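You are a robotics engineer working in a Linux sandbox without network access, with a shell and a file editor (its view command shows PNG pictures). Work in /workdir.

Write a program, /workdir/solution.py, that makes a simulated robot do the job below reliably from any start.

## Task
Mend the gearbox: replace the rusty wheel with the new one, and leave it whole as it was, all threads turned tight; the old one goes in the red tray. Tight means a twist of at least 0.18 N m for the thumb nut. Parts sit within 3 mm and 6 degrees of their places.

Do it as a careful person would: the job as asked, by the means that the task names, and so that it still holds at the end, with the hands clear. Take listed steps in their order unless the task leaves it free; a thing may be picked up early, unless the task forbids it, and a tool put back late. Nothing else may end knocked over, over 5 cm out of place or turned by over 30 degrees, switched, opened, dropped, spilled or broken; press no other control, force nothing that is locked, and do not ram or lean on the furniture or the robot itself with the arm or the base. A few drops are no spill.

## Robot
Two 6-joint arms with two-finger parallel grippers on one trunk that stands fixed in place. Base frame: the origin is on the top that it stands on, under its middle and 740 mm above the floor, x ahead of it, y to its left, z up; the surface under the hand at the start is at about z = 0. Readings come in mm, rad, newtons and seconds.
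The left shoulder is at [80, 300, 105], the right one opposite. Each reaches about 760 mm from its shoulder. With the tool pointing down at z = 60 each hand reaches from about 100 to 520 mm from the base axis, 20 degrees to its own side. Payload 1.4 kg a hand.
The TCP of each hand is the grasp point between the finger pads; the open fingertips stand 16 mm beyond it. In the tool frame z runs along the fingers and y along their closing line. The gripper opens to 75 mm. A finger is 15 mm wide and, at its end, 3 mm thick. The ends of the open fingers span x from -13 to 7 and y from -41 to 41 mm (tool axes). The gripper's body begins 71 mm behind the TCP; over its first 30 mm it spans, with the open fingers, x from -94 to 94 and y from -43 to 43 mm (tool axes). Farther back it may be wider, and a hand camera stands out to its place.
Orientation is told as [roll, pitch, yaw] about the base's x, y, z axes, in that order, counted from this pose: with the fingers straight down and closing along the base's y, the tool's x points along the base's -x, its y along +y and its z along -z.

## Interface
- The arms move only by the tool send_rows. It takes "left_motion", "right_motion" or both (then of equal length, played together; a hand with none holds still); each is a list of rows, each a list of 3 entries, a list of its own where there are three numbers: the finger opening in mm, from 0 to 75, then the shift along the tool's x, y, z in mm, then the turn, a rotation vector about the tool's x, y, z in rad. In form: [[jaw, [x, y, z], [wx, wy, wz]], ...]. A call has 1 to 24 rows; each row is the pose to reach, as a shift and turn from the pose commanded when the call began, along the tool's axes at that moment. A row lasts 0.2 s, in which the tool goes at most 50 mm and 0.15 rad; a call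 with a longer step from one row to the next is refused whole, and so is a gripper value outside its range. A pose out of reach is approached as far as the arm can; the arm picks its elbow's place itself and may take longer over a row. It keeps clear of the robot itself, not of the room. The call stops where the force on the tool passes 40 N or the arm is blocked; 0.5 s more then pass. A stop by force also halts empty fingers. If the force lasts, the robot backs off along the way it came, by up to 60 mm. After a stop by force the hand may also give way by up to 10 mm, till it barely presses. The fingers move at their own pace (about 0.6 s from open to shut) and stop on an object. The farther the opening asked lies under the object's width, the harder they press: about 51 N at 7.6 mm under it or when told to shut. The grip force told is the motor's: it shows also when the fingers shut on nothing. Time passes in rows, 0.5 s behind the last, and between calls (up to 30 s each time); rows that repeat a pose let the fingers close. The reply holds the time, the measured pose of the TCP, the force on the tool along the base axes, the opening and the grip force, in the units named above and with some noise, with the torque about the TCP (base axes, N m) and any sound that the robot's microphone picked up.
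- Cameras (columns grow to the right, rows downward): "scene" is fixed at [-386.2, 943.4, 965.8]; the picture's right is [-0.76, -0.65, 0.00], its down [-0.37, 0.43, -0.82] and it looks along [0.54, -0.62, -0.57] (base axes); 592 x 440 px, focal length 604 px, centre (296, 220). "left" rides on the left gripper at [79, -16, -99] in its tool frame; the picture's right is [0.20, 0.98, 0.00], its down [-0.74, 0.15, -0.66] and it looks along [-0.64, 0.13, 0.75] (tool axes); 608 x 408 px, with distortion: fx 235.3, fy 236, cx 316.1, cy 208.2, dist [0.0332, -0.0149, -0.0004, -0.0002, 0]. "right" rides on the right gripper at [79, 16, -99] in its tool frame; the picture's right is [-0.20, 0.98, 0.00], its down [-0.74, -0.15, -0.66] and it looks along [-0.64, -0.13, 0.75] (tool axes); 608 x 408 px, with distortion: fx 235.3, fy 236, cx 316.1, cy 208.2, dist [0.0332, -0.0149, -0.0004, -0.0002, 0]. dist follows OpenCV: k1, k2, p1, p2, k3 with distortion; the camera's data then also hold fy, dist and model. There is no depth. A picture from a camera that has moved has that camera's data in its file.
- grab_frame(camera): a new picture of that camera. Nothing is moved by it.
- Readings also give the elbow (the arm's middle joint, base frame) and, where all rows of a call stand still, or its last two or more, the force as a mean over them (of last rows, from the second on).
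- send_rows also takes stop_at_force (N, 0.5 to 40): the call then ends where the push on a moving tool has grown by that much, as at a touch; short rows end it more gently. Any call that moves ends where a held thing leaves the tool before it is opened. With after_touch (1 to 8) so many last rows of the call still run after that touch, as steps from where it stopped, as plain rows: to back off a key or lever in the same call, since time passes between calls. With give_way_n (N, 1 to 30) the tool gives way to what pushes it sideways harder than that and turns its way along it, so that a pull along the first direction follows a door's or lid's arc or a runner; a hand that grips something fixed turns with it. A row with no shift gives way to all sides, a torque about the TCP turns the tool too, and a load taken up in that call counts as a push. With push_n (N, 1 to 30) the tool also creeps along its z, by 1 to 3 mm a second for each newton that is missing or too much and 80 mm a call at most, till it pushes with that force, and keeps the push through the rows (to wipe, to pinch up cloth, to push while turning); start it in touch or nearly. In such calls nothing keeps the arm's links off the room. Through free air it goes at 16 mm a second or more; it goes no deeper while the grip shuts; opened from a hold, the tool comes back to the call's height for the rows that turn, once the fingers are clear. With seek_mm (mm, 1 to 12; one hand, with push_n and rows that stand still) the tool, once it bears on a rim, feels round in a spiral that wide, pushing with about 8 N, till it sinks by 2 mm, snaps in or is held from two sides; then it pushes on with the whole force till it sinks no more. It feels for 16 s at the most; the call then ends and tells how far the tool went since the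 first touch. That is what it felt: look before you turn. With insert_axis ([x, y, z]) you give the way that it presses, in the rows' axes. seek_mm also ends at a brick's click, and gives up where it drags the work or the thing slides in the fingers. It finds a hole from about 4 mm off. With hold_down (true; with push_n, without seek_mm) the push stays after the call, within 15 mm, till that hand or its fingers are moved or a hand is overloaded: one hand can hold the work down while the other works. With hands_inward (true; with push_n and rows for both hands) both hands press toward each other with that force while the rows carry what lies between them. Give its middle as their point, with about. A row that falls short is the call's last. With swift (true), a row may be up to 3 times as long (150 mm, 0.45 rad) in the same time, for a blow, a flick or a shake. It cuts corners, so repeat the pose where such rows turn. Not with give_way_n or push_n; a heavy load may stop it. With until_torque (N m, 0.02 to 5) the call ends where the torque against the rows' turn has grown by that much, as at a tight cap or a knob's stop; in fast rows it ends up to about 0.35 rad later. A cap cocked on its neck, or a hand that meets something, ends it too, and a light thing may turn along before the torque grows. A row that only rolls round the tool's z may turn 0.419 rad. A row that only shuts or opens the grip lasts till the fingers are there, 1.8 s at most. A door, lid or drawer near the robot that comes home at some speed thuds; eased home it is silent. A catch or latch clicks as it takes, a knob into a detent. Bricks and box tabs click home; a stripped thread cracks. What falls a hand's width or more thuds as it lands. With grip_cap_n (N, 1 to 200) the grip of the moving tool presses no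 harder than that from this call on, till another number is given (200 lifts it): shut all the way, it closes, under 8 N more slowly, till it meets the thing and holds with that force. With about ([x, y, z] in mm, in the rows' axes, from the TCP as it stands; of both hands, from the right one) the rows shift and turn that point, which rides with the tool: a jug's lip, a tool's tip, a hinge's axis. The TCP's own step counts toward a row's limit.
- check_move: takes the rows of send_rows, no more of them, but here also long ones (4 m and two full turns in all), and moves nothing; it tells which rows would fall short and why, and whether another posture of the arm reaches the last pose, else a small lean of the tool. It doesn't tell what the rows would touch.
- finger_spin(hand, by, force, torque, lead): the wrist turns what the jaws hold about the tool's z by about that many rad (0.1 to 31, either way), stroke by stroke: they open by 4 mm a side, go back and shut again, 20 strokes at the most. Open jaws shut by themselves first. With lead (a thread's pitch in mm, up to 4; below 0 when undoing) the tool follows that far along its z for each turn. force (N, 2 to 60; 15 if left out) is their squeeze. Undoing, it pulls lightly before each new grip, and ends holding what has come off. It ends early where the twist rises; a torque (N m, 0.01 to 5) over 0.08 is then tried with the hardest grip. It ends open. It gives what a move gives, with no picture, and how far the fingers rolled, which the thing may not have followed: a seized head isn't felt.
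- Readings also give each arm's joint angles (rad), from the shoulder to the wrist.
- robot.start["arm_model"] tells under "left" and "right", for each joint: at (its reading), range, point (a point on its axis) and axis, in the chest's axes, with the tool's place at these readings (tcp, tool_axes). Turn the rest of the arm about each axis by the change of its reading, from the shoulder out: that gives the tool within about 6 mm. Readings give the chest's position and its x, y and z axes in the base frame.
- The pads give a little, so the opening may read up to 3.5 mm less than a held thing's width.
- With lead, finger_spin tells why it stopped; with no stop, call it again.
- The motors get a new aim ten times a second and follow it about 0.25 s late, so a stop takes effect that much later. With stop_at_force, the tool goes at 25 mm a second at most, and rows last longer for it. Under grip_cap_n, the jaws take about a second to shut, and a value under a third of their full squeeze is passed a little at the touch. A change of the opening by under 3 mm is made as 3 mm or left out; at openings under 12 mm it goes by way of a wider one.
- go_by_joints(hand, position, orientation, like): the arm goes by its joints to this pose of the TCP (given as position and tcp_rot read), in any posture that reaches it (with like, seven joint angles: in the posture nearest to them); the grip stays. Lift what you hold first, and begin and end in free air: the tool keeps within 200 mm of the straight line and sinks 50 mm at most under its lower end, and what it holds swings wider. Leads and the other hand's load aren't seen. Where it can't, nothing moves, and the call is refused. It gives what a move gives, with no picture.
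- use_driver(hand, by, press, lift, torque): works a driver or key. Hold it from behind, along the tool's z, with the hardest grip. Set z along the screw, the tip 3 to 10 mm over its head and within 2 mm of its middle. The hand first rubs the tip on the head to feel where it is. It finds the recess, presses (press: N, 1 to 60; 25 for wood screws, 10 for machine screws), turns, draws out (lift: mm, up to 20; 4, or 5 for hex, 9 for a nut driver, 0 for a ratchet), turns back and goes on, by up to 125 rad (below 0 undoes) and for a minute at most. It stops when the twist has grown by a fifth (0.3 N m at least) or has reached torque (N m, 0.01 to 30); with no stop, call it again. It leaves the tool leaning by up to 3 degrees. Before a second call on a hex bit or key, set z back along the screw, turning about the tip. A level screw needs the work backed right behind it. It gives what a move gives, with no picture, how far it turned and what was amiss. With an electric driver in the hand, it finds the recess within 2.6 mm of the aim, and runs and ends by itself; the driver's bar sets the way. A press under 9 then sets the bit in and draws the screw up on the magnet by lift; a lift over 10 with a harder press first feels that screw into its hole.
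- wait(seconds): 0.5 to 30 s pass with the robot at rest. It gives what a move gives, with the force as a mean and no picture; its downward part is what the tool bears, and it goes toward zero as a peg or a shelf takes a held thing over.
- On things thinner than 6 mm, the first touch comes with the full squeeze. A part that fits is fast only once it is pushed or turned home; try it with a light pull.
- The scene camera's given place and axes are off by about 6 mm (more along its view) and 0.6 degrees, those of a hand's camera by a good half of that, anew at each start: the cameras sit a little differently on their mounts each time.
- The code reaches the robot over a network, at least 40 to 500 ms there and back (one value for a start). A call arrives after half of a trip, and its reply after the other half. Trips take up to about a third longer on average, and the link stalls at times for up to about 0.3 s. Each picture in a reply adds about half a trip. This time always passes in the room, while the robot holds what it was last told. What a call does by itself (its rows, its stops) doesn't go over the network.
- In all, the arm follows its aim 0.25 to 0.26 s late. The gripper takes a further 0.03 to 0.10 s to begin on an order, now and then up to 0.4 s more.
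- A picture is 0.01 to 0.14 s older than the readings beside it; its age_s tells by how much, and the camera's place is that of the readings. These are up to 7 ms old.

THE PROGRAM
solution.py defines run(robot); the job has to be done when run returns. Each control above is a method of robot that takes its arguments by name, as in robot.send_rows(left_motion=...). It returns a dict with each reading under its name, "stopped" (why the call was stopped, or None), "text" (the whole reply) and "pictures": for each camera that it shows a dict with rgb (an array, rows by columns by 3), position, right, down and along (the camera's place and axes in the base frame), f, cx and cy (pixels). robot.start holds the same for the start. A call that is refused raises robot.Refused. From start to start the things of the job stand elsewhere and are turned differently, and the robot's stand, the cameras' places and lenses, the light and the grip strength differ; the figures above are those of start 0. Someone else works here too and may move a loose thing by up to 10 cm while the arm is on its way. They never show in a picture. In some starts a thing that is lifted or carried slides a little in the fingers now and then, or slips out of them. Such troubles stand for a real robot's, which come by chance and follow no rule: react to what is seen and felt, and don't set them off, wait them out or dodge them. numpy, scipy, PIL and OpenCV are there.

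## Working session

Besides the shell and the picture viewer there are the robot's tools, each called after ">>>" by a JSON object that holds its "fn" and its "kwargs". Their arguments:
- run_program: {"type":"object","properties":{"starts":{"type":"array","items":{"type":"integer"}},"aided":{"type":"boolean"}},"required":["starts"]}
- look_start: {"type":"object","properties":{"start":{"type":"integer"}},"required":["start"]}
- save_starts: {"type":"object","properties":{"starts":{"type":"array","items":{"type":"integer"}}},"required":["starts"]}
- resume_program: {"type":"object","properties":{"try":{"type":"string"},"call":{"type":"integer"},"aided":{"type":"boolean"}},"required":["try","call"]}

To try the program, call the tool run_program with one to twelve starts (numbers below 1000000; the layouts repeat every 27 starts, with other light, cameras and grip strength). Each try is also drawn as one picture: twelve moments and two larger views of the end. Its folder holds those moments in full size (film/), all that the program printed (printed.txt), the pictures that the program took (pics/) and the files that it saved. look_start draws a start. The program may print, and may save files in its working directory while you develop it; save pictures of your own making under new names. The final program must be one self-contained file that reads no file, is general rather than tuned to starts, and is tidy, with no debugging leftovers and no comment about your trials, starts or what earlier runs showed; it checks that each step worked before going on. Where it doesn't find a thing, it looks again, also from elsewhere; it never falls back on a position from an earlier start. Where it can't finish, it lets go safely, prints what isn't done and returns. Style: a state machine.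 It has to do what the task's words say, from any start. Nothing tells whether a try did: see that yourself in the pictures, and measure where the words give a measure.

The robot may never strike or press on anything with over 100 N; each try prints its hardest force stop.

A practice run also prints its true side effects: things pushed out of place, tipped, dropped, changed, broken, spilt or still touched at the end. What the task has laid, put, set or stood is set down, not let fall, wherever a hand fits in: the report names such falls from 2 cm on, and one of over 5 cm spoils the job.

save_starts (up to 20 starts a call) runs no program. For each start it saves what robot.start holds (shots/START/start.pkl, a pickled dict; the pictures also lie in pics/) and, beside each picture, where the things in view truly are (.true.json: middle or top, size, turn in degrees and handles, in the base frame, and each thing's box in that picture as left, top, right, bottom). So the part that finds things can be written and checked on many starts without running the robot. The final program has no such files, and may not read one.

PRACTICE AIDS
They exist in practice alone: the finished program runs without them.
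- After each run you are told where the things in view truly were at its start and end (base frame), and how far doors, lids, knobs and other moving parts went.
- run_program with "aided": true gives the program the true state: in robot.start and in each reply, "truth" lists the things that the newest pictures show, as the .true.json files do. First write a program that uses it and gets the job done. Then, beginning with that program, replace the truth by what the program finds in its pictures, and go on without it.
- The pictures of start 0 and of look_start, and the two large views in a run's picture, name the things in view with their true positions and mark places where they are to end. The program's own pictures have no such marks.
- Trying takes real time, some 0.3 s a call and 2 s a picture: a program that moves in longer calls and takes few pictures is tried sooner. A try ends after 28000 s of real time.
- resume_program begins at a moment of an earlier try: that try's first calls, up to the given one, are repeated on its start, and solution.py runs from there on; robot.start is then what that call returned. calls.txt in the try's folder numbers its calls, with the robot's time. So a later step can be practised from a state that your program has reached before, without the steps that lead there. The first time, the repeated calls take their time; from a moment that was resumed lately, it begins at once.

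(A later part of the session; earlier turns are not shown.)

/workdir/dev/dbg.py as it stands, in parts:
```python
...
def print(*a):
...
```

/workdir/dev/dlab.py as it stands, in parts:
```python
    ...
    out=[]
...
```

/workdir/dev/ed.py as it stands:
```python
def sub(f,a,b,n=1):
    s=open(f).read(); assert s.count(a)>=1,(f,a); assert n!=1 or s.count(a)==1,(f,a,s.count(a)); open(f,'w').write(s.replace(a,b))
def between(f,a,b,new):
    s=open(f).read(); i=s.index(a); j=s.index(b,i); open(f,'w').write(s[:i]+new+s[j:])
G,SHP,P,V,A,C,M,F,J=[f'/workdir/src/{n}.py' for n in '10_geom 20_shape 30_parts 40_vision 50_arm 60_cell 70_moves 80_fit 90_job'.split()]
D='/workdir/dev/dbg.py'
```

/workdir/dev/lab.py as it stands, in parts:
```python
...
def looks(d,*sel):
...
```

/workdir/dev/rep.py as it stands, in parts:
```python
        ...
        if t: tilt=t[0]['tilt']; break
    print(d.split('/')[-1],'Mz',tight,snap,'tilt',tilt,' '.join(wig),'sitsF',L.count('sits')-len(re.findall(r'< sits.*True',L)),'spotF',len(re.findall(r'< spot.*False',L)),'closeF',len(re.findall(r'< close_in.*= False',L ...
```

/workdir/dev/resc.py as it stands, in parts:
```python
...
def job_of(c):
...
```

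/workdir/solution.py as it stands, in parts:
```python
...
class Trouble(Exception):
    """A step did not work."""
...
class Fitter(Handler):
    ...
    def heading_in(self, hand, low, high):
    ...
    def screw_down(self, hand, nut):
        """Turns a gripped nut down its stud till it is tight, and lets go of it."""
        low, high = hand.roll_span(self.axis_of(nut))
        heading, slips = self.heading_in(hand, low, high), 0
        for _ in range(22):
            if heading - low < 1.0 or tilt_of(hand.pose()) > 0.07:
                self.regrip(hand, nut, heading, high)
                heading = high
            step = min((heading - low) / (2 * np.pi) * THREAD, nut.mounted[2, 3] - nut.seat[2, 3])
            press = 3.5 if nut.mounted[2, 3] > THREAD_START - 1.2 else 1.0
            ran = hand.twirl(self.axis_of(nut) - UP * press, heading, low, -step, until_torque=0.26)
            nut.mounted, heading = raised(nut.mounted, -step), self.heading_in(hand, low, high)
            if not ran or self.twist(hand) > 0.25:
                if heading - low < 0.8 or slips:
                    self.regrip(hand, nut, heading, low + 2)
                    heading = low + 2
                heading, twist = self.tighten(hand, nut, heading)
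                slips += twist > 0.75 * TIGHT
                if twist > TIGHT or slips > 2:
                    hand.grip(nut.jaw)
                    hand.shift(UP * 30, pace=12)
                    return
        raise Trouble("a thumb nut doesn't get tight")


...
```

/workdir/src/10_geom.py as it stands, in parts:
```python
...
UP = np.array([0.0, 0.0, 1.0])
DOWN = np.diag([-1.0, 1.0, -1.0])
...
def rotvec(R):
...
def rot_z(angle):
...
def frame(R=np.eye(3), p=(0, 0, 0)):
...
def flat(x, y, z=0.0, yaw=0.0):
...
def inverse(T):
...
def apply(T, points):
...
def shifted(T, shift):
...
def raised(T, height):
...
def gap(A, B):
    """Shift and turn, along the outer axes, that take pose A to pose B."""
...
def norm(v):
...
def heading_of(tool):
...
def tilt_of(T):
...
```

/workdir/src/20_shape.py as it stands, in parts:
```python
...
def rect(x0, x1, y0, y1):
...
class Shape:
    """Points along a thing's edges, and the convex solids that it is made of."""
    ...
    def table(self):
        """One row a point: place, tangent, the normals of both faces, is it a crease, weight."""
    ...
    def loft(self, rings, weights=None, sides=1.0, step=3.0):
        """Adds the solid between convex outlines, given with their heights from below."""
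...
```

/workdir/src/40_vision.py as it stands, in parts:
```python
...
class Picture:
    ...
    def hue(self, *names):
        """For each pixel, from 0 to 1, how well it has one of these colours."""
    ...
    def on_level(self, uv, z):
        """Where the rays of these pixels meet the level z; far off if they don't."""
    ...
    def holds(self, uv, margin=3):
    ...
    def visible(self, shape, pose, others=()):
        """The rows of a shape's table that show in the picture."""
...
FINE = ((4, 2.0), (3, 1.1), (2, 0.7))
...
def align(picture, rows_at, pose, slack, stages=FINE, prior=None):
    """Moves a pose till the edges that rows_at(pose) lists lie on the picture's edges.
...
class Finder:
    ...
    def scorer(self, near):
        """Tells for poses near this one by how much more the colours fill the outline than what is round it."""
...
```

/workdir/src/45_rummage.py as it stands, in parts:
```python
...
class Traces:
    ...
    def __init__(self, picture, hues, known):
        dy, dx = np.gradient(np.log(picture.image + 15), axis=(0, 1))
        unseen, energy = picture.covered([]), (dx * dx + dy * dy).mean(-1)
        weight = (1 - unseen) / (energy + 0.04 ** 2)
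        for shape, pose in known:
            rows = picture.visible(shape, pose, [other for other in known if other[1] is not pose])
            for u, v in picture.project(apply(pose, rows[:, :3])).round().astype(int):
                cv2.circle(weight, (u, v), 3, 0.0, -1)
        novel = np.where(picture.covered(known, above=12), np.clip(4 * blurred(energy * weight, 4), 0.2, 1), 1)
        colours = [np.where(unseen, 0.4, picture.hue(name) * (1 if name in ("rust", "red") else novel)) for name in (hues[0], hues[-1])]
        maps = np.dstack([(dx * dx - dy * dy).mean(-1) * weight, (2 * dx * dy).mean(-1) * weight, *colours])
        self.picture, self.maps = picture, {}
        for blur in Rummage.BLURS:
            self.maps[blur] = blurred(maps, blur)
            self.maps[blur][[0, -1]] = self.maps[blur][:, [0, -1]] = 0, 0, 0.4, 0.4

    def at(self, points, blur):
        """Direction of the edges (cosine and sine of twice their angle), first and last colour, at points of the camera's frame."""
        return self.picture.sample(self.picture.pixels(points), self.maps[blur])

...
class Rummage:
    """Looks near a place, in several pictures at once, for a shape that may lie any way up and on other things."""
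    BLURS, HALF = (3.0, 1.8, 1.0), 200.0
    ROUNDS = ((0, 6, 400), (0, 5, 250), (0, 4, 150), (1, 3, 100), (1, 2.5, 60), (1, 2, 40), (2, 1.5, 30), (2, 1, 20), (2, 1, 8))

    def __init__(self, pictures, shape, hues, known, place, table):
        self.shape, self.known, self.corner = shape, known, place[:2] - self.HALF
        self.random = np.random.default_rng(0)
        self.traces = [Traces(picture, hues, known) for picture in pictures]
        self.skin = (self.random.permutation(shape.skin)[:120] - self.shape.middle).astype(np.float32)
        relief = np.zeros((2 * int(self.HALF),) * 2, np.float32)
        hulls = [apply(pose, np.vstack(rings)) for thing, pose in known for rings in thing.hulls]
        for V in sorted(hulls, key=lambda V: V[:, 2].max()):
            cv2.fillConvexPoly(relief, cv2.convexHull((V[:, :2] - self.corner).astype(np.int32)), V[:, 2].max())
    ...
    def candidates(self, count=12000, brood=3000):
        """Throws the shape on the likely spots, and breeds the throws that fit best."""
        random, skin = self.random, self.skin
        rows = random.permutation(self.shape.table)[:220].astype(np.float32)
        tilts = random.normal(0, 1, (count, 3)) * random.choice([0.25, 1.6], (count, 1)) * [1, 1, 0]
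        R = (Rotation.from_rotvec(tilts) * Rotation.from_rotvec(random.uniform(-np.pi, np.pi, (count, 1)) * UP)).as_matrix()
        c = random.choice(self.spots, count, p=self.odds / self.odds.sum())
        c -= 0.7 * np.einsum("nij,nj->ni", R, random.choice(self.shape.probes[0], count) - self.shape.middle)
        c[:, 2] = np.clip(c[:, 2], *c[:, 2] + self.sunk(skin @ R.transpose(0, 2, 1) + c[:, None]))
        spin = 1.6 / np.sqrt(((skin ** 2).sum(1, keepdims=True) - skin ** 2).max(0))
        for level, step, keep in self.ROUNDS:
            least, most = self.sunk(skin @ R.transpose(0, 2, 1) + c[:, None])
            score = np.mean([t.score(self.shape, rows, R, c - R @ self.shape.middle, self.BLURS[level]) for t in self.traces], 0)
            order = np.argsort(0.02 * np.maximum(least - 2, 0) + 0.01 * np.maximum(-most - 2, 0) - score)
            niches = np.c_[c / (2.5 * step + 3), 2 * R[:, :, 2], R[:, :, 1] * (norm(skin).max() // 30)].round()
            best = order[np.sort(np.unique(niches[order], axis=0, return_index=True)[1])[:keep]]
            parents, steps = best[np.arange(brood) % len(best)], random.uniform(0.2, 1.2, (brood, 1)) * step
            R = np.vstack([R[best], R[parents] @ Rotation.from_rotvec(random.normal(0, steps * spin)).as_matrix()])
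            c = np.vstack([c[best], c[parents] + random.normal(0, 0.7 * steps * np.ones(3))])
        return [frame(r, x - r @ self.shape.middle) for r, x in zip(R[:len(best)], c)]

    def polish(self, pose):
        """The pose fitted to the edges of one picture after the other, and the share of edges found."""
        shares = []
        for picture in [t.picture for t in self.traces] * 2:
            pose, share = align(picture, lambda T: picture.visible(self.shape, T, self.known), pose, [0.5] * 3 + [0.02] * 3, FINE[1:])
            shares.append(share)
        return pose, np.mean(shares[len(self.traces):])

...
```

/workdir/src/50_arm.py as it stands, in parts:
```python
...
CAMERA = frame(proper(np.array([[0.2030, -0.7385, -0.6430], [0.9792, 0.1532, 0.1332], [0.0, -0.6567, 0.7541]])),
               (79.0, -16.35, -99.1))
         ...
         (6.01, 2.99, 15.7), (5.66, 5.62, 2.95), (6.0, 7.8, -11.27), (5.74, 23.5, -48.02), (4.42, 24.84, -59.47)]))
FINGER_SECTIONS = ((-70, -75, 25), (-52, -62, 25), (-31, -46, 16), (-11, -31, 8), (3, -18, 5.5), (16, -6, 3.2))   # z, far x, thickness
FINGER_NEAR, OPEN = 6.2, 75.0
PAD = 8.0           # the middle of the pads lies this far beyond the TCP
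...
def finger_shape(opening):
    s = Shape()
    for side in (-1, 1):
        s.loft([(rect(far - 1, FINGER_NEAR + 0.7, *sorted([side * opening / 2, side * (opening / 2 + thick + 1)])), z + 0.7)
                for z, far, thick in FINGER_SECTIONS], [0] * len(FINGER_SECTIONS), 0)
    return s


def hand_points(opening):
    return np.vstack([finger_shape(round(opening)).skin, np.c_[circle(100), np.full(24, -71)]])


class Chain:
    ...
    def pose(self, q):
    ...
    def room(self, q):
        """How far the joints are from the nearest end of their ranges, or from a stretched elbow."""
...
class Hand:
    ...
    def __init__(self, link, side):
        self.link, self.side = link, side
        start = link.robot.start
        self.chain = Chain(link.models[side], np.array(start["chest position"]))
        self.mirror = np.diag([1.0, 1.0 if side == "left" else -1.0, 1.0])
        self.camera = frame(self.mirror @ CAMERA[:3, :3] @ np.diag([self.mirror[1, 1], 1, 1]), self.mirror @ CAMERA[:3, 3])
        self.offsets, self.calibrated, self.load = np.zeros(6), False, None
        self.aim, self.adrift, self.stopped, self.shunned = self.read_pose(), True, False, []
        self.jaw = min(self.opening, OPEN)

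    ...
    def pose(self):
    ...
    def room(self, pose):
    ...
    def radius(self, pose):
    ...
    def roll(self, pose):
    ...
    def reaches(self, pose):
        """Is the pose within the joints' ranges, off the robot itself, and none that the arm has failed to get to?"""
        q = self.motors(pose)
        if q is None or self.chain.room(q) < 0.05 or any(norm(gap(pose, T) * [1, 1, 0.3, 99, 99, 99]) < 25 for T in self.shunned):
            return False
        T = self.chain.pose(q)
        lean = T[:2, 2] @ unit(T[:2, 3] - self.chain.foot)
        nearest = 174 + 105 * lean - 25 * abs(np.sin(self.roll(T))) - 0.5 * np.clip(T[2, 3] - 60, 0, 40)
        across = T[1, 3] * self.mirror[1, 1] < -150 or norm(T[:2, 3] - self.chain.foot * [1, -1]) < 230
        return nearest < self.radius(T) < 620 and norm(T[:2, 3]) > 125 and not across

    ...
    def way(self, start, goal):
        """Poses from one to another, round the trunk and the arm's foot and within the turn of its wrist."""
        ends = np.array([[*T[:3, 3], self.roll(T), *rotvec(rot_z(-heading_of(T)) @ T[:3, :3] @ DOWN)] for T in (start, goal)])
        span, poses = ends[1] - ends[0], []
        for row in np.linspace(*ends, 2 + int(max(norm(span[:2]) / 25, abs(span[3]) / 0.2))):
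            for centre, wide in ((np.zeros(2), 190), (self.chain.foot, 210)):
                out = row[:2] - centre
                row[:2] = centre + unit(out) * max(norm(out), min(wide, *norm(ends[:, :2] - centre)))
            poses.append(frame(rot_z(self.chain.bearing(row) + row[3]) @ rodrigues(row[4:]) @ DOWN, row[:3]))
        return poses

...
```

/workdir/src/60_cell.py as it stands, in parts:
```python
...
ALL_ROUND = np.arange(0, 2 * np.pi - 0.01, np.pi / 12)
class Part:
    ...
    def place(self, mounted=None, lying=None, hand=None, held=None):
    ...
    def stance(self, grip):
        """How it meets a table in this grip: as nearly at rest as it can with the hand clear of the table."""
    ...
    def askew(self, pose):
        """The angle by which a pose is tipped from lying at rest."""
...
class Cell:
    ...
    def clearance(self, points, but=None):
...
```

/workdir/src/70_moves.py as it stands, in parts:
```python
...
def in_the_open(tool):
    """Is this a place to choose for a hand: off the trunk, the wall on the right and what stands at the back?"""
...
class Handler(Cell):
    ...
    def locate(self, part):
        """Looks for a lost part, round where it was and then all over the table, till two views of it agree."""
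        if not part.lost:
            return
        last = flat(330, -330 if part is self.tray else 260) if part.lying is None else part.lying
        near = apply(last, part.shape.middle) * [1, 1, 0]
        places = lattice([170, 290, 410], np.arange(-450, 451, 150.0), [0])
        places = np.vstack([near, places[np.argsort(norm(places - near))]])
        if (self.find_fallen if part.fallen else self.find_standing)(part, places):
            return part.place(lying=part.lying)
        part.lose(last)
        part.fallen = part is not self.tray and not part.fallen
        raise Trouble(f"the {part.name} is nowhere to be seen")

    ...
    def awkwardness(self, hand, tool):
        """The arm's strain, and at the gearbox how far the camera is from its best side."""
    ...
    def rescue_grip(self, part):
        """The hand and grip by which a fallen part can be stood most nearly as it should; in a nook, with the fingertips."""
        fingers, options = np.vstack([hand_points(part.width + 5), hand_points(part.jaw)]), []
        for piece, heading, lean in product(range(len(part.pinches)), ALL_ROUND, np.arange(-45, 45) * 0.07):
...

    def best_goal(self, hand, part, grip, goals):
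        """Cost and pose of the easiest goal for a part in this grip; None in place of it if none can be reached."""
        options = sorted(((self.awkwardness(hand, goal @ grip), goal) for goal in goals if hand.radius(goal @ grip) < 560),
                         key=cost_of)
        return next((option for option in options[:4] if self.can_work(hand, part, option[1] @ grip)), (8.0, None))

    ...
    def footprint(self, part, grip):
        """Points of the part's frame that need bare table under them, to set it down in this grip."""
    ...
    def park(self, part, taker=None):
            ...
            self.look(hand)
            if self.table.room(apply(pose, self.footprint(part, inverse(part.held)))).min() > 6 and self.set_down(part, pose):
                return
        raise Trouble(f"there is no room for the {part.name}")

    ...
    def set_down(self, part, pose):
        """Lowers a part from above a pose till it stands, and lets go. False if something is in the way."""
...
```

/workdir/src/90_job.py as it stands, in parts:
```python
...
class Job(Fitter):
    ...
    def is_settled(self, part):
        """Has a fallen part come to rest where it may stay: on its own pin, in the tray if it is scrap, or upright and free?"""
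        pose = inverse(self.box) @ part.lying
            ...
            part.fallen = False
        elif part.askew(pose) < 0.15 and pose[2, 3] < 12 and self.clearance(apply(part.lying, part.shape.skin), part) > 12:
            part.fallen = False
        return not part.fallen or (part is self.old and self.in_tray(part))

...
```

View /tmp/g.png

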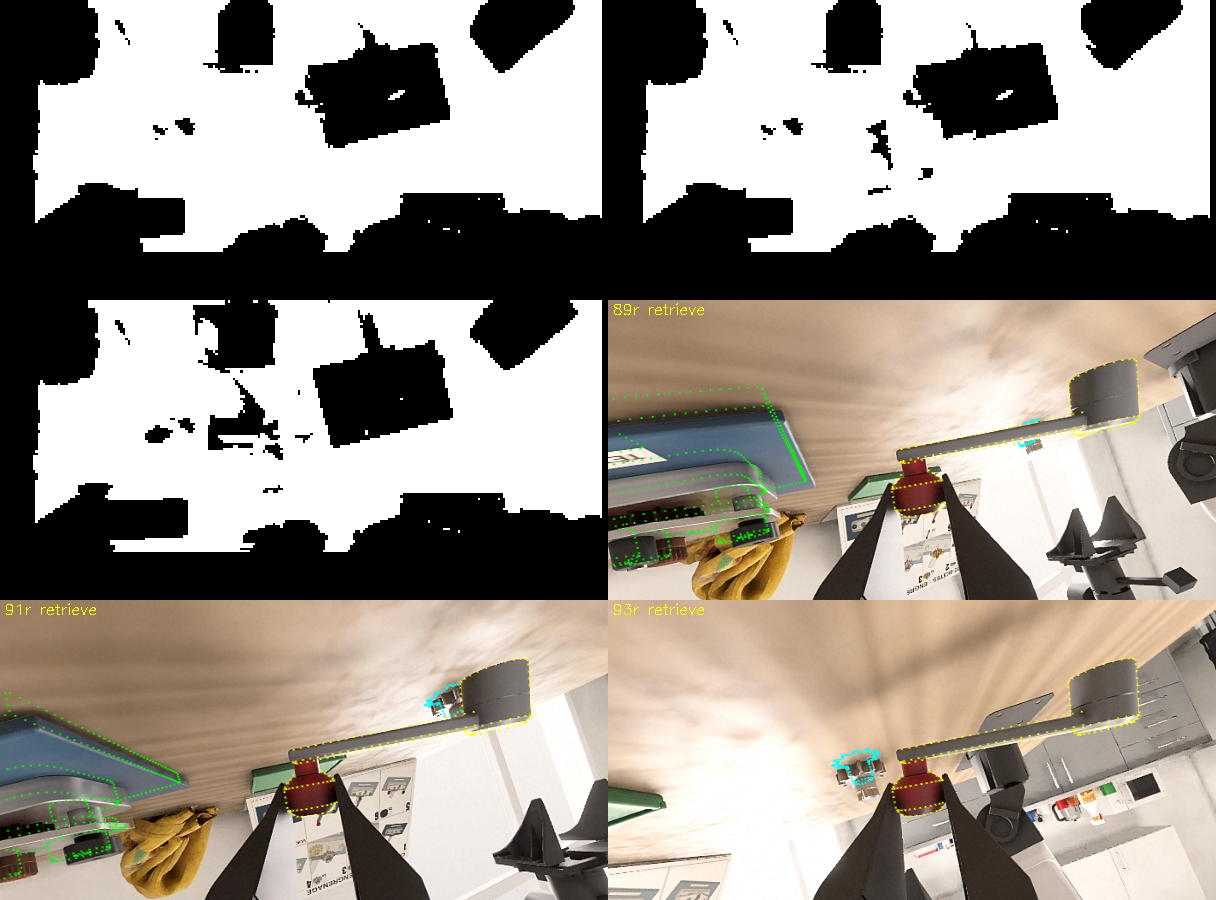

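```bash
cd /workdir && cat > /tmp/m.py <<'E'
__name__='x'
exec(open('/workdir/dev/resc.py').read())
p=looks('026_start11',79)[0]
j=job_of(dict(dir='/workdir/runs/026_start11',extra=p.D['extra'])); part=j.crank; hand=j.hands[0]
part.place(hand=hand,held=p.D['extra']['parts'][0]['held']); part.fallen=True; grip=inverse(part.held)
outline=j.footprint(part,grip); rest=part.stance(grip); print(len(outline),apply(rest,outline).min(0),apply(rest,outline).max(0),tilt_of(rest@grip),(rest@grip)[:3,3])
spots=j.table.points[::3,::3].reshape(-1,3); spots=spots[(spots[:,0]>90)&(spots[:,0]<360)&(j.table.room(spots)>25)]; N=Counter(); ex=[]
for yaw in ALL_ROUND:
    st=flat(0,0,0,yaw)@rest; rooms=j.table.room(spots[:,None]+apply(st,outline)).min(1)
    for s,r in zip(spots,rooms):
        if r<=14 or s[1]>0: continue
        tool=shifted(st,s)@grip
        k=(abs(hand.roll(tool))<1.6,hand.radius(tool)>205,in_the_open(tool),hand.reaches(tool),hand.reaches(raised(tool,24))); N[tuple(map(int,k))]+=1
        if k[3] and k[4]: ex.append((s[:2],round(hand.roll(tool),1),round(hand.radius(tool)),tool[:2,3].round()))
print(N); print(ex[::max(1,len(ex)//8)])
E
python3 /tmp/m.py
```

```text
52 [-16.25 -12.41   0.04] [122.78 187.99  38.9 ] 0.8837427421254873 [  4.2  103.33  32.28]
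Counter({(1, 1, 0, 1, 1): 281, (0, 1, 0, 0, 0): 248, (0, 0, 0, 0, 0): 105, (1, 1, 0, 0, 0): 54, (0, 1, 1, 0, 0): 52, (0, 0, 1, 0, 0): 30, (1, 0, 0, 0, 0): 28, (1, 1, 1, 1, 1): 27, (1, 1, 1, 0, 0): 16, (1, 1, 0, 1, 0): 13, (1, 0, 1, 0, 0): 8, (1, 0, 1, 1, 1): 7, (1, 0, 0, 1, 1): 3, (1, 1, 1, 1, 0): 2, (1, 0, 1, 0, 1): 1, (1, 0, 1, 1, 0): 1})
[(array([ 210., -570.]), np.float64(-1.3), 210, array([ 140., -494.])), (array([ 315., -510.]), np.float64(-1.1), 238, array([ 216., -479.])), (array([ 345., -465.]), np.float64(-1.0), 243, array([ 242., -461.])), (array([ 300., -480.]), np.float64(0.1), 299, array([ 224., -550.])), (array([ 345., -465.]), np.float64(0.2), 341, array([ 290., -552.])), (array([ 195., -360.]), np.float64(1.0), 225, array([ 218., -461.])), (array([ 225., -330.]), np.float64(0.9), 245, array([ 273., -422.])), (array([ 210., -390.]), np.float64(1.3), 276, array([ 280., -466.])), (array([105., -30.]), np.float64(1.2), 371, array([160.,  57.]))]
```

```bash
cd /workdir && sed -i "s/re.findall(r'< spot.\*False',L)/re.findall(r'< spot (?:thumb|cover|crank|rusty)[^=]*= 0.00',L)/" dev/rep.py && python3 dev/rep.py 026 | cut -c1-160; for k in 'thumb nut' cover crank 'rusty wheel' 'new wheel' 'red tray'; do echo "$k: $(cat runs/02[56]_*/log.txt | grep "< spot $k" | sed 's/.*= \([0-9.]*\) .*/\1/' | sort -n | tr '\n' ' ' | cut -c1-420)"; done; cat src/40_vision.py
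```

```text
026_start2 Mz ['0.46', '0.50'] ['pop', 'snap'] tilt 0 ne0 co0 th0 th0 cr0 sitsF 1 spotF 1 closeF 1 parks 6 trouble 4 other {'send_rows: stopped in row N (left h
026_start4 Mz ['0.46', '0.08', '0.38', '0.59'] ['pop', 'snap'] tilt 0 ne0 co0 th0 th0 cr0 sitsF 0 spotF 0 closeF 1 parks 8 trouble 4 other {'send_rows: stopped 
026_start9 Mz [] ['pop'] tilt 11  sitsF 0 spotF 0 closeF 0 parks 4 trouble 6 other 
026_start11 Mz [] ['pop'] tilt 56  sitsF 0 spotF 0 closeF 0 parks 7 trouble 6 other 
026_start15 Mz ['0.48', '0.46'] ['pop', 'snap'] tilt 0 ne0 co0 th0 th0 cr0 sitsF 0 spotF 0 closeF 0 parks 6 trouble 3 other 
026_start59 Mz ['0.46', '0.51'] ['pop', 'snap'] tilt 0 ne0 co0 th0 th0 cr0 sitsF 0 spotF 0 closeF 0 parks 7 trouble 3 other 
thumb nut: 0.00 0.67 0.68 0.69 0.69 0.70 0.72 0.72 0.72 0.74 0.74 0.75 0.75 0.75 0.75 0.75 0.76 0.77 0.78 0.78 0.79 0.79 0.79 0.79 0.79 0.79 0.80 0.80 0.81 0.81 0.82 0.82 0.82 0.83 0.83 0.83 0.84 0.84 0.85 0.85 0.85 0.85 0.86 0.86 0.87 0.87 0.87 0.89 0.92 0.92 0.93 
cover: 0.87 0.88 0.89 0.89 0.89 0.90 0.90 0.91 0.91 0.91 0.92 0.93 0.93 0.94 0.94 0.94 0.94 0.95 0.96 
crank: 0.63 0.67 0.69 0.69 0.71 0.71 0.71 0.73 0.74 0.74 0.74 0.75 0.75 0.75 0.75 0.75 0.75 0.75 0.76 0.76 0.77 0.79 0.79 0.81 
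rusty wheel: 0.70 0.70 0.71 0.71 0.73 0.75 0.76 0.76 0.76 0.77 0.77 0.77 0.77 0.78 0.78 0.78 0.79 
new wheel: 0.00 0.00 0.00 0.00 0.00 0.00 0.00 0.00 0.00 0.00 0.00 0.00 0.00 0.00 0.00 0.00 0.00 0.00 0.00 0.00 0.69 0.74 0.74 0.75 0.77 0.78 0.78 0.78 0.81 0.81 0.82 0.84 0.84 0.84 0.84 0.85 0.85 0.86 0.87 0.87 0.87 0.87 0.87 0.87 0.88 0.88 0.88 0.88 0.88 0.88 0.88 0.89 0.89 0.89 0.89 0.90 0.90 0.91 0.91 0.92 0.92 0.92 0.92 0.92 0.93 0.93 0.94 0.95 0.96 0.97 0.98 0.99 0.99 1.01 1.03 1.03 
red tray: 0.00 0.00 0.67 0.82 0.82 0.83 0.83 0.83 0.84 0.85 0.85 0.86 0.87 0.87 0.87 0.87 0.87 0.88 0.89 0.89 0.90 0.90 0.90 0.90 0.91 0.91 0.91 0.91 0.92 0.92 0.92 0.93 0.93 0.93 0.93 0.93 0.93 0.93 0.94 0.94 0.95 0.95 0.97 0.98 1.00 1.02 
# ---------------------------------------------------------------- pictures

HUES = {   # ranges of warmth, greenness and brightness
    "wood": ((0.14, 0.6), (-0.025, 0.11), (-9, 9)),
    "grey": ((-0.25, 0.14), (-0.07, 0.07), (-9, 9)),
    "dark": ((-0.25, 0.14), (-0.07, 0.07), (-9, 0.05)),
    "rust": ((0.45, 1.1), (-0.16, -0.015), (-9, 9)),
    "red": ((0.45, 9), (-9, -0.16), (-9, 9)),
}


class Picture:
    """A picture, its lens, and the pose of its camera."""

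    def __init__(self, data):
        rgb = np.asarray(data["rgb"])
        self.height, self.width = rgb.shape[:2]
        self.focal = np.array([data["f"], data.get("fy", data["f"])], float)
        self.centre = np.array([data["cx"], data["cy"]]) - 0.5
        self.lens = np.array(data.get("dist", np.zeros(5)), float)
        self.image = cv2.GaussianBlur(rgb.astype(np.float32), (0, 0), 0.6)
        axes = np.array([data["right"], data["down"], data["along"]], float).T
        self.camera = frame(proper(axes), data["position"])
        self.free_rows = self.height
        self.own = []

    @cached_property
    def tint(self):
        """Warmth and greenness against the grey of the gripper, and brightness against the whole picture."""
        light = np.log(cv2.GaussianBlur(self.image, (0, 0), 0.8) + 6)
        red, green, blue = light.transpose(2, 0, 1)
        warm, lush, bright = red - blue, green - (red + blue) / 2, light.mean(-1)
        gripper = np.s_[330:, 200:420]
        return warm - np.median(warm[gripper]), lush - np.median(lush[gripper]), bright - np.median(bright[:self.free_rows])

    def hue(self, *names):
        """For each pixel, from 0 to 1, how well it has one of these colours."""
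        def within(limits):
            return np.prod([np.clip(0.5 + np.minimum(value - low, high - value) / soft, 0, 1)
                            for value, (low, high), soft in zip(self.tint, limits, (0.08, 0.03, 0.3))], 0)
        return np.max([within(HUES[name]) for name in names], 0)

    def covered(self, things, above=0):
        """The pixels that the hand, or one of these (shape, pose) pairs, may cover; pieces under a height don't count."""
        mask = np.zeros((self.height, self.width), np.uint8)
        mask[self.free_rows:] = 1
        for shape, pose in [*self.own, *things]:
            for rings in shape.hulls:
                local = apply(inverse(self.camera) @ pose, np.vstack(rings))
                if local[:, 2].min() > 10 and apply(pose, rings[1])[:, 2].max() > above:
                    cv2.fillConvexPoly(mask, cv2.convexHull(self.pixels(local).clip(-3000, 3000).astype(np.int32)), 1)
        return cv2.dilate(mask, np.ones((7, 7), np.uint8)).astype(np.float32)

    def pixels(self, points):
        """Pixels of points given in the camera's frame."""
        x = points[..., :2] / np.maximum(points[..., 2:], 1.0)
        r = np.minimum((x * x).sum(-1, keepdims=True), 3.0)
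        k1, k2, p1, p2 = self.lens[:4]
        bent = x * (1 + k1 * r + k2 * r * r) + 2 * x[..., :1] * x[..., 1:] * [p1, p2] + (r + 2 * x * x) * [p2, p1]
        return bent * self.focal + self.centre

    def project(self, points):
        return self.pixels(apply(inverse(self.camera), points))

    def on_level(self, uv, z):
        """Where the rays of these pixels meet the level z; far off if they don't."""
        uv = np.asarray(uv, float)
        ray = 100 * np.concatenate([(uv - self.centre) / self.focal, np.ones(uv.shape[:-1] + (1,))], -1)
        for _ in range(4):
            ray[..., :2] += (uv - self.pixels(ray)) / self.focal * 100
        ray = ray @ self.camera[:3, :3].T
        return self.camera[:3, 3] + ray * (z - self.camera[2, 3]) / np.minimum(ray[..., 2:], -1.0)

    def holds(self, uv, margin=3):
        return ((uv > margin).all(-1) & (uv[..., 0] < self.width - 1 - margin)
                & (uv[..., 1] < self.free_rows - 1 - margin))

    def sample(self, uv, image=None):
        uv = uv.astype(np.float32)
        return cv2.remap(self.image if image is None else image, uv[..., 0], uv[..., 1],
                         cv2.INTER_LINEAR, borderMode=cv2.BORDER_REPLICATE)

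    def outline(self, points, tangents):
        """Pixels of edge points in the camera's frame, and the edges' normals in the picture."""
        uv = self.pixels(points)
        t = unit(self.pixels(points + 0.1 * tangents) - uv)
        return uv, np.stack([t[..., 1], -t[..., 0]], -1)

    def edges(self, uv, normal, reach, keep=3):
        """Offsets along the normals and strengths of the best few edges near each pixel."""
        steps = np.arange(-reach - 1, reach + 1.01, 0.5)
        line = uv[:, None] + steps[:, None] * normal[:, None]
        along = (normal[:, ::-1] * [-1, 1])[:, None]
        profile = sum(self.sample(line + k * along) for k in (-1, 0, 1)) / 3
        slope = np.sqrt(((profile[:, 2:] - profile[:, :-2]) ** 2).mean(-1)) * self.holds(line[:, 1:-1], 0)
        a, b, c = slope[:, :-2], slope[:, 1:-1], slope[:, 2:]
        peak = np.where((b > a) & (b >= c), b, 0)
        place = steps[2:-2] + np.clip(0.25 * (c - a) / np.maximum(2 * b - a - c, 1e-6), -0.5, 0.5)
        best = np.argsort(-peak, 1)[:, :keep]
        return np.take_along_axis(place, best, 1), np.take_along_axis(peak, best, 1)

    def sees(self, points, others=()):
        """Which points of the base frame are in the picture and behind none of the (shape, pose) pairs."""
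        local = apply(inverse(self.camera), points)
        seen = self.holds(self.pixels(local)) & (local[:, 2] > 20)
        for shape, pose in [*self.own, *others]:
            back = inverse(pose)
            seen[seen] = ~shape.hides(apply(back, points[seen]), apply(back, self.camera[:3, 3]), 0.3)
        return seen

    def visible(self, shape, pose, others=()):
        """The rows of a shape's table that show in the picture."""
        eye = apply(inverse(pose), self.camera[:3, 3])
        rows = shape.table[shape.facing(eye)]
        rows = rows[self.sees(apply(pose, rows[:, :3]), others)]
        return rows[~shape.hides(rows[:, :3], eye, -0.3)]


FINE = ((4, 2.0), (3, 1.1), (2, 0.7))
WIDE = ((9, 4.5), (6, 3.0)) + FINE


def nearest_edges(places, strengths, guess, width):
    weight = strengths / (strengths + 6) * (strengths > 2) * np.exp(-0.5 * ((places - guess[:, None]) / width) ** 2)
    best = weight.argmax(1)[:, None]
    return np.take_along_axis(places, best, 1)[:, 0], np.take_along_axis(weight, best, 1)[:, 0]


def align(picture, rows_at, pose, slack, stages=FINE, prior=None):
    """Moves a pose till the edges that rows_at(pose) lists lie on the picture's edges.

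    slack says how far the pose may stray from the prior (shift and turn in the prior's own axes).
    Returns the pose and the share of the edges that were found.
    """
    prior = pose if prior is None else prior
    stiff = np.diag(1 / np.array(slack, float) ** 2)
    to_camera, share = inverse(picture.camera), 0.0
    axes = to_camera[:3, :3] @ prior[:3, :3]
    for reach, width in stages:
        rows = rows_at(pose)
        if len(rows) < 12:
            return pose, 0.0
        seen = to_camera @ pose
        uv, normal = picture.outline(apply(seen, rows[:, :3]), rows[:, 3:6] @ seen[:3, :3].T)
        places, strengths = picture.edges(uv, normal, reach)
        for _ in range(5):
            seen = to_camera @ pose
            points = apply(seen, rows[:, :3])
            now = picture.pixels(points)
            off = ((now - uv) * normal).sum(1)
            place, weight = nearest_edges(places, strengths, off, width)
            weight = weight * rows[:, 13]
            pull = np.stack([((picture.pixels(points + 0.01 * e) - now) * normal).sum(1) * 100 for e in np.eye(3)], 1)
            J = np.c_[pull @ axes, np.cross(points - seen[:3, 3], pull) @ axes]
            strayed = (gap(prior, pose).reshape(2, 3) @ prior[:3, :3]).ravel()
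            step = np.linalg.solve(J.T @ (J * weight[:, None]) + stiff,
                                   J.T @ (weight * (place - off)) - stiff @ strayed)
            pose = nudged(pose, (step.reshape(2, 3) @ prior[:3, :3].T).ravel())
        share = weight.sum() / rows[:, 13].sum()
    return pose, share


def scatter(score, pose, spread, seed, count=1200, rounds=7):
    """Cross-entropy search about a pose for the best score(rotations, places)."""
    random, spread = np.random.default_rng(seed), np.array(spread, float)
    mean, cov = np.zeros(6), np.diag(spread ** 2)
    for _ in range(rounds):
        X = random.multivariate_normal(mean, cov, count)
        value = score(pose[:3, :3] @ Rotation.from_rotvec(X[:, 3:]).as_matrix(), apply(pose, X[:, :3]))
        best = X[np.argsort(0.002 * ((X / spread) ** 2).sum(1) - value)[:count // 25]]
        mean, cov = best.mean(0), 0.85 * np.cov(best.T) + 0.15 * cov
    return pose @ frame(rodrigues(mean[3:]), mean[:3])


def plate_probes():
    """Points of the gearbox's frame, and weights: above zero where its blue plate shows, below zero round that."""
    x, y = (lattice(np.arange(-11, 12), np.arange(-8, 9)) * 12.0 @ rot_z(0.03)[:2, :2]).T
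    block, label = (abs(x) < 90) & (abs(y) < 34), (abs(x) < 55) & (abs(y + 56) < 9)
    blue = (abs(x) < 120) & (abs(y) < 75) & ~block & ~label & ~((abs(x) < 34) & (y > 0))
    return np.c_[x, y, np.where(block, 27, 10)], np.where(blue, 1 / blue.sum(), -1 / (~blue).sum())


def plate_guesses(picture, carried):
    """Rough poses of the gearbox, from the blue of its plate."""
    blue = np.where(picture.covered(carried), 0.35, np.clip((-0.12 - picture.tint[0]) / 0.2, 0, 1))
    blue, (probes, weights) = cv2.GaussianBlur(blue.astype(np.float32), (0, 0), 2.5), plate_probes()

    def score(R, p):
        uv = picture.project(np.einsum("...ij,pj->...pi", R, probes) + p[:, None])
        return np.where(picture.holds(uv), picture.sample(uv, blue), 0.35) @ weights

    spots, yaws = lattice(np.arange(120, 460, 20), np.arange(-320, 280, 20), [0]), np.arange(36) * np.pi / 18
    scores = np.array([score(rot_z(yaw), spots) for yaw in yaws])
    for seed in range(6):
        k, spot = np.unravel_index(scores.argmax(), scores.shape)
        scores[np.ix_(abs(wrap(yaws - yaws[k])) < 0.3, norm(spots - spots[spot]) < 30)] = -1
        yield scatter(score, flat(*spots[spot], yaws[k]), [16, 16, 12, 0.07, 0.07, 0.1], seed, 900, 9)


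class Finder:
    """Looks in a picture for a shape of some colours, past the things that are known to be there."""

    def __init__(self, picture, shape, hues, known):
        self.picture, self.shape = picture, shape
        self.unseen = picture.covered(known)
        self.hue = cv2.GaussianBlur(picture.hue(*hues), (0, 0), 1.2)

    def scorer(self, near):
        """Tells for poses near this one by how much more the colours fill the outline than what is round it."""
        inside, around = self.shape.probes
        eye = apply(inverse(near), self.picture.camera[:3, 3])
        around = around[~self.shape.hides(around + 2 * (around - eye), eye, 3)][:50]

        def score(R, p):
            shares = []
            for probes, blank in ((inside, 0.6), (around, 0.25)):
                uv = self.picture.project(np.einsum("...ij,pj->...pi", R, probes) + p[:, None])
                seen = self.picture.holds(uv) * (1 - self.picture.sample(uv, self.unseen))
                shares.append((seen * self.picture.sample(uv, self.hue) + (1 - seen) * blank).mean(1))
            return shares[0] - 0.8 * shares[1]
        return score

    def score(self, pose):
        return self.scorer(pose)(pose[:3, :3], pose[None, :3, 3])[0]

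    def guesses(self, spots, stances, count=7):
        """The likeliest poses, of those with one of the stances at one of a grid of spots."""
        uv = self.picture.project(spots + 6 * UP)
        spots = spots[self.picture.holds(uv) & (self.picture.sample(uv, self.hue - self.unseen) > 0.4)]
        scores = np.zeros((len(stances), len(spots)))
        _, patch = np.unique((spots / 90).round(), axis=0, return_inverse=True)
        for members in (patch.ravel() == k for k in np.unique(patch)):
            for i, T in enumerate(stances):
                scores[i, members] = self.scorer(shifted(T, spots[members].mean(0)))(T[:3, :3], spots[members] + T[:3, 3])
        for _ in range(count):
            if scores.max(initial=0) < 0.25:
                return
            stance, spot = np.unravel_index(scores.argmax(), scores.shape)
            scores[np.ix_([norm(gap(T, stances[stance])[3:]) < 0.6 for T in stances], norm(spots - spots[spot]) < 18)] = 0
            pose = shifted(stances[stance], spots[spot])
            pose = scatter(self.scorer(pose), pose, [4, 4, 0.3, 0.004, 0.004, 0.12], 0, 300, 4)
            if self.picture.holds(self.picture.project(apply(pose, self.shape.skin))).mean() > 0.85:
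                yield pose
```

```bash
cd /workdir && grep -n -B6 -A10 '< spot thumb nut.*= 0.00' runs/026_start2/log.txt | grep -v find_box | cut -c1-180
```

```text
321-[400 731s]  < fit_mounted cover . . . = (<0.2,-0.2,42.8 y0.1 t0.5>, 0.65) 
322-[400 731s]  < sits cover . = True 
323-[400 731s] > nuts_on
324-[400 731s]  > pick thumb nut .
325-[400 731s]   < choose_grip thumb nut . (0.00, 0.19, -0.19, 0.38, 0.55) = (left, <0.0,0.0,19.5 y-75.0 t0.0v>) 
326-[401 736s]   < travel left <269.7,359.3,63.5 y28.3 t0.3v> 43 = None l p=[271.1 357.9  65.4] hd=0.50 tilt=0.01 lead=[-1.4  1.4 -1.9] F=[0.3, -0.1, 1.2] Mz=0.03 jaw=42.8
327:[402 736s]   < spot thumb nut . = 0.00 <270.0,359.4,-1.0 y103.3 t0.3>
328-[402 736s]   < follow thumb nut left = 0.00 <270.0,359.4,-1.0 y103.3 t0.3>
329-[402 736s]   < close_in left thumb nut <0.0,0.0,19.5 y-75.0 t0.0v> = False l p=[271.1 357.9  65.4] hd=0.50 tilt=0.01 lead=[-1.4  1.4 -1.9] F=[0.3, -0.1, 1.2] Mz=0.03 jaw=42.8
330-[403 739s]   < travel left <240.6,342.6,150.0 y16.1 t0.0v> 75.00 = None l p=[240.9 342.6 147.9] hd=0.29 tilt=0.01 lead=[-0.3 -0.   2. ] F=[0.4, 0.3, -0.8] Mz=0.01 jaw=74.8
331-[404 739s]   < spot thumb nut . = 0.87 <236.9,285.8,-0.3 y-1.4 t0.2>
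332-[405 741s]   < travel left <211.3,264.5,150.0 y24.0 t0.0v> 75.00 = None l p=[212.7 264.5 150.7] hd=0.42 tilt=0.01 lead=[-1.4 -0.1 -0.7] F=[1.9, 0.2, 0.8] Mz=-0.02 jaw=74.8
333-[406 741s]   < spot thumb nut . = 0.93 <238.7,285.1,-0.1 y-1.3 t0.1>
334-[406 741s]   < choose_grip thumb nut . (0.00, 0.19, -0.19, 0.38, 0.55) = (left, <0.0,0.0,19.5 y-15.0 t0.0v>) 
335-[407 745s]   < travel left <238.8,285.1,64.4 y-16.3 t0.1v> 43 = None l p=[238.9 285.1  66. ] hd=-0.28 tilt=0.01 lead=[-0.1  0.1 -1.6] F=[0.8, 0.3, 0.0] Mz=0.03 jaw=42.8
336-[408 745s]   < spot thumb nut . = 0.87 <240.3,284.3,-1.1 y-3.1 t0.3>
337-[408 745s]   < follow thumb nut left = 0.87 <240.3,284.3,-1.1 y-3.1 t0.3>
```

```bash
cd /workdir && python3 - <<'E'
exec(open('dev/ed.py').read())
sub(M,"        last = flat(330, -330 if part is self.tray else 260) if part.lying is None else part.lying\n        near = apply(last, part.shape.middle) * [1, 1, 0]\n","        last = part.lying\n        near = apply(self.box if last is None else last, part.shape.middle) * [1, 1, 0]\n")
E
cat src/[1-9]*.py > /tmp/s.py; python3 -m pyflakes /tmp/s.py 2>&1 | head; awk 'length>120{print FILENAME":"FNR": "length}' src/*.py; python3 - <<'E'
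import re,ast
s=open('/tmp/s.py').read(); t=ast.parse(s)
names=set()
for n in ast.walk(t):
    if isinstance(n,(ast.FunctionDef,ast.ClassDef)): names.add(n.name)
    if isinstance(n,ast.Name) and isinstance(n.ctx,ast.Store): names.add(n.id)
    if isinstance(n,ast.Attribute) and isinstance(n.ctx,ast.Store): names.add(n.attr)
    if isinstance(n,ast.arg): names.add(n.arg)
print([n for n in names if len(re.findall(r'\b'+n+r'\b',s))<2])
E
cat src/10_geom.py | sed -n 18,120p; for f in src/*.py; do echo $f $(tail -c 3 $f | xxd -p); done
```

```text
python3.13: No module named pyflakes
src/40_vision.py:34: 124
src/40_vision.py:44: 122
src/40_vision.py:234: 122
src/40_vision.py:239: 122
src/45_rummage.py:19: 136
src/45_rummage.py:27: 132
src/45_rummage.py:51: 128
src/45_rummage.py:81: 124
src/45_rummage.py:88: 129
src/45_rummage.py:101: 134
src/50_arm.py:20: 135
src/50_arm.py:30: 124
src/50_arm.py:95: 123
src/50_arm.py:135: 130
src/50_arm.py:159: 126
src/70_moves.py:174: 121
src/70_moves.py:196: 125
src/70_moves.py:218: 123
src/70_moves.py:364: 126
src/90_job.py:156: 128
src/90_job.py:162: 123
['run', 'inspect', 'nuts_off', 'crank_off', 'cover_on', 'nuts_on', 'crank_on', 'cover_off', 'on_level', 'survey', 'new_wheel_in']

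UP = np.array([0.0, 0.0, 1.0])
DOWN = np.diag([-1.0, 1.0, -1.0])


def rodrigues(w):
    return cv2.Rodrigues(np.asarray(w, float))[0]


def rotvec(R):
    return Rotation.from_matrix(R).as_rotvec()


def rot_z(angle):
    return rodrigues(UP * angle)


def frame(R=np.eye(3), p=(0, 0, 0)):
    T = np.eye(4)
    T[:3, :3], T[:3, 3] = R, p
    return T


def flat(x, y, z=0.0, yaw=0.0):
    return frame(rot_z(yaw), (x, y, z))


def inverse(T):
    return frame(T[:3, :3].T, -T[:3, :3].T @ T[:3, 3])


def apply(T, points):
    return np.asarray(points, float) @ T[:3, :3].T + T[:3, 3]


def shifted(T, shift):
    return frame(T[:3, :3], T[:3, 3] + shift)


def raised(T, height):
    return shifted(T, UP * height)


def turned(T, w, about):
    R = rodrigues(w)
    return frame(R, about - R @ about) @ T


def gap(A, B):
    """Shift and turn, along the outer axes, that take pose A to pose B."""
    return np.r_[B[:3, 3] - A[:3, 3], rotvec(B[:3, :3] @ A[:3, :3].T)]


def nudged(T, step):
    return frame(rodrigues(step[3:]) @ T[:3, :3], T[:3, 3] + step[:3])


def norm(v):
    return np.linalg.norm(v, axis=-1)


def unit(v):
    return v / np.maximum(norm(v), 1e-9)[..., None]


def wrap(angle, period=2 * np.pi):
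    return (angle + period / 2) % period - period / 2


def yaw_of(T):
    return np.arctan2(T[1, 0] - T[0, 1], T[0, 0] + T[1, 1])


def pointing(p, heading, lean=0.0):
    """A tool's pose: fingers down, camera on the side opposite the heading, fingertips leant toward it."""
    return frame(rot_z(heading) @ rodrigues([0, -lean, 0]) @ DOWN, p)


def heading_of(tool):
    return yaw_of(tool[:3, :3] @ DOWN)


def tilt_of(T):
    return np.arccos(min(abs(T[2, 2]), 1))


def lattice(*axes):
    return np.stack(np.meshgrid(*axes, indexing="ij"), -1).reshape(-1, len(axes))


def proper(R):
    u, _, vt = np.linalg.svd(R)
    return u @ vt


src/10_geom.py
src/20_shape.py
src/30_parts.py
src/40_vision.py
src/45_rummage.py
src/50_arm.py
src/60_cell.py
src/70_moves.py
src/80_fit.py
src/90_job.pybash: xxd: command not found
bash: xxd: command not found
bash: xxd: command not found
bash: xxd: command not found
bash: xxd: command not found
bash: xxd: command not found
bash: xxd: command not found
bash: xxd: command not found
bash: xxd: command not found
bash: xxd: command not found
```

```bash
cd /workdir && python3 - <<'E'
exec(open('dev/ed.py').read())
R='/workdir/src/45_rummage.py'
between(V,"    def on_level(self, uv, z):","    def holds(","")
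sub(V,'''        return warm - np.median(warm[gripper]), lush - np.median(lush[gripper]), bright - np.median(bright[:self.free_rows])
''','''        return (warm - np.median(warm[gripper]), lush - np.median(lush[gripper]),
                bright - np.median(bright[:self.free_rows]))
''')
sub(V,'''"""The pixels that the hand, or one of these (shape, pose) pairs, may cover; pieces under a height don't count."""''','''"""The pixels that the hand or one of these (shape, pose) pairs may cover, with its pieces above a height."""''')
sub(V,'''                scores[i, members] = self.scorer(shifted(T, spots[members].mean(0)))(T[:3, :3], spots[members] + T[:3, 3])
''','''                score = self.scorer(shifted(T, spots[members].mean(0)))
                scores[i, members] = score(T[:3, :3], spots[members] + T[:3, 3])
''')
sub(V,'''            scores[np.ix_([norm(gap(T, stances[stance])[3:]) < 0.6 for T in stances], norm(spots - spots[spot]) < 18)] = 0
''','''            similar = [norm(gap(T, stances[stance])[3:]) < 0.6 for T in stances]
            scores[np.ix_(similar, norm(spots - spots[spot]) < 18)] = 0
''')
sub(R,'''        colours = [np.where(unseen, 0.4, picture.hue(name) * (1 if name in ("rust", "red") else novel)) for name in (hues[0], hues[-1])]
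''','''        colours = [np.where(unseen, 0.4, picture.hue(name) * (1 if name in ("rust", "red") else novel))
                   for name in (hues[0], hues[-1])]
''')
sub(R,'''"""Direction of the edges (cosine and sine of twice their angle), first and last colour, at points of the camera's frame."""''','''"""Cosine and sine of twice the edges' angle, and both colours, at points of the camera's frame."""''')
sub(R,'''    ROUNDS = ((0, 6, 400), (0, 5, 250), (0, 4, 150), (1, 3, 100), (1, 2.5, 60), (1, 2, 40), (2, 1.5, 30), (2, 1, 20), (2, 1, 8))
''','''    ROUNDS = ((0, 6, 400), (0, 5, 250), (0, 4, 150), (1, 3, 100), (1, 2.5, 60), (1, 2, 40),
              (2, 1.5, 30), (2, 1, 20), (2, 1, 8))   # which blur, step in mm, how many are kept
''')
sub(R,'''        R = (Rotation.from_rotvec(tilts) * Rotation.from_rotvec(random.uniform(-np.pi, np.pi, (count, 1)) * UP)).as_matrix()
''','''        yaws = random.uniform(-np.pi, np.pi, (count, 1)) * UP
        R = (Rotation.from_rotvec(tilts) * Rotation.from_rotvec(yaws)).as_matrix()
''')
sub(R,'''            score = np.mean([t.score(self.shape, rows, R, c - R @ self.shape.middle, self.BLURS[level]) for t in self.traces], 0)
''','''            places = c - R @ self.shape.middle
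            score = np.mean([t.score(self.shape, rows, R, places, self.BLURS[level]) for t in self.traces], 0)
''')
sub(R,'''            pose, share = align(picture, lambda T: picture.visible(self.shape, T, self.known), pose, [0.5] * 3 + [0.02] * 3, FINE[1:])
''','''            pose, share = align(picture, lambda T: picture.visible(self.shape, T, self.known), pose,
                                [0.5] * 3 + [0.02] * 3, FINE[1:])
''')
sub(A,'''FINGER_SECTIONS = ((-70, -75, 25), (-52, -62, 25), (-31, -46, 16), (-11, -31, 8), (3, -18, 5.5), (16, -6, 3.2))   # z, far x, thickness
''','''# Sections of a finger: z, the x of its far side, its thickness.
FINGER_SECTIONS = ((-70, -75, 25), (-52, -62, 25), (-31, -46, 16), (-11, -31, 8), (3, -18, 5.5), (16, -6, 3.2))
''')
between(A,"    s = Shape()\n    for side in (-1, 1):","def hand_points",'''    s, half = Shape(), opening / 2
    for side in (-1, 1):
        s.loft([(rect(far - 1, FINGER_NEAR + 0.7, *sorted([side * half, side * (half + thick + 1)])), z + 0.7)
                for z, far, thick in FINGER_SECTIONS], [0] * len(FINGER_SECTIONS), 0)
    return s


''')
sub(A,'''        self.camera = frame(self.mirror @ CAMERA[:3, :3] @ np.diag([self.mirror[1, 1], 1, 1]), self.mirror @ CAMERA[:3, 3])
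''','''        self.camera = frame(self.mirror) @ CAMERA @ np.diag([self.mirror[1, 1], 1, 1, 1])
''')
sub(A,'''        if q is None or self.chain.room(q) < 0.05 or any(norm(gap(pose, T) * [1, 1, 0.3, 99, 99, 99]) < 25 for T in self.shunned):
''','''        shunned = any(norm(gap(pose, T) * [1, 1, 0.3, 99, 99, 99]) < 25 for T in self.shunned)
        if q is None or self.chain.room(q) < 0.05 or shunned:
''')
sub(A,'''        ends = np.array([[*T[:3, 3], self.roll(T), *rotvec(rot_z(-heading_of(T)) @ T[:3, :3] @ DOWN)] for T in (start, goal)])
''','''        ends = np.array([[*T[:3, 3], self.roll(T), *rotvec(rot_z(-heading_of(T)) @ T[:3, :3] @ DOWN)]
                         for T in (start, goal)])
''')
sub(M,'''"""The hand and grip by which a fallen part can be stood most nearly as it should; in a nook, with the fingertips."""''','''"""The hand and grip that can stand a fallen part most nearly upright; in a nook, the fingertips."""''')
sub(M,'''        options = sorted(((self.awkwardness(hand, goal @ grip), goal) for goal in goals if hand.radius(goal @ grip) < 560),
                         key=cost_of)
''','''        options = sorted(((self.awkwardness(hand, goal @ grip), goal) for goal in goals
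                          if hand.radius(goal @ grip) < 560), key=cost_of)
''')
sub(M,'''            if self.table.room(apply(pose, self.footprint(part, inverse(part.held)))).min() > 6 and self.set_down(part, pose):
''','''            free = self.table.room(apply(pose, self.footprint(part, inverse(part.held)))).min() > 6
            if free and self.set_down(part, pose):
''')
sub(J,'''"""Has a fallen part come to rest where it may stay: on its own pin, in the tray if it is scrap, or upright and free?"""''','''"""May a fallen part stay where it is: on its own pin, upright and free, or as scrap in the tray?"""''')
sub(J,'''        elif part.askew(pose) < 0.15 and pose[2, 3] < 12 and self.clearance(apply(part.lying, part.shape.skin), part) > 12:
            part.fallen = False
''','''        elif part.askew(pose) < 0.15 and pose[2, 3] < 12:
            part.fallen = self.clearance(apply(part.lying, part.shape.skin), part) < 12
''')
import glob
fs=sorted(glob.glob('src/[1-9]*.py'))
for f in fs:
    s=open(f).read().strip('\n')+('\n' if f==fs[-1] else '\n\n\n'); open(f,'w').write(s)
E
awk 'length>120{print FILENAME":"FNR": "$0}' src/*.py
```

```text
src/70_moves.py:174:         return hand.reaches(tool) and hand.reaches(raised(tool, 24)) and self.clearance(apply(tool, fingers), part) > 0.5
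```

```bash
cd /workdir && python3 - <<'E'
exec(open('dev/ed.py').read())
sub(M,'''        return hand.reaches(tool) and hand.reaches(raised(tool, 24)) and self.clearance(apply(tool, fingers), part) > 0.5
''','''        reached = hand.reaches(tool) and hand.reaches(raised(tool, 24))
        return reached and self.clearance(apply(tool, fingers), part) > 0.5
''')
sub(F,'''            nut.mounted, heading = raised(nut.mounted, -step), self.heading_in(hand, low, high)
''','''            nut.mounted, heading = raised(nut.mounted, -step), self.heading_in(hand, low, high)
            if hand.opening < nut.width - 5:
                raise Trouble("the fingers have come off a thumb nut")
''')
E
cat src/[1-9]*.py > solution.py && python3 -m py_compile solution.py && wc solution.py && rm -rf bak/src_027 && cp -r src bak/src_027
```

```text
 2061 11476 96686 solution.py
```

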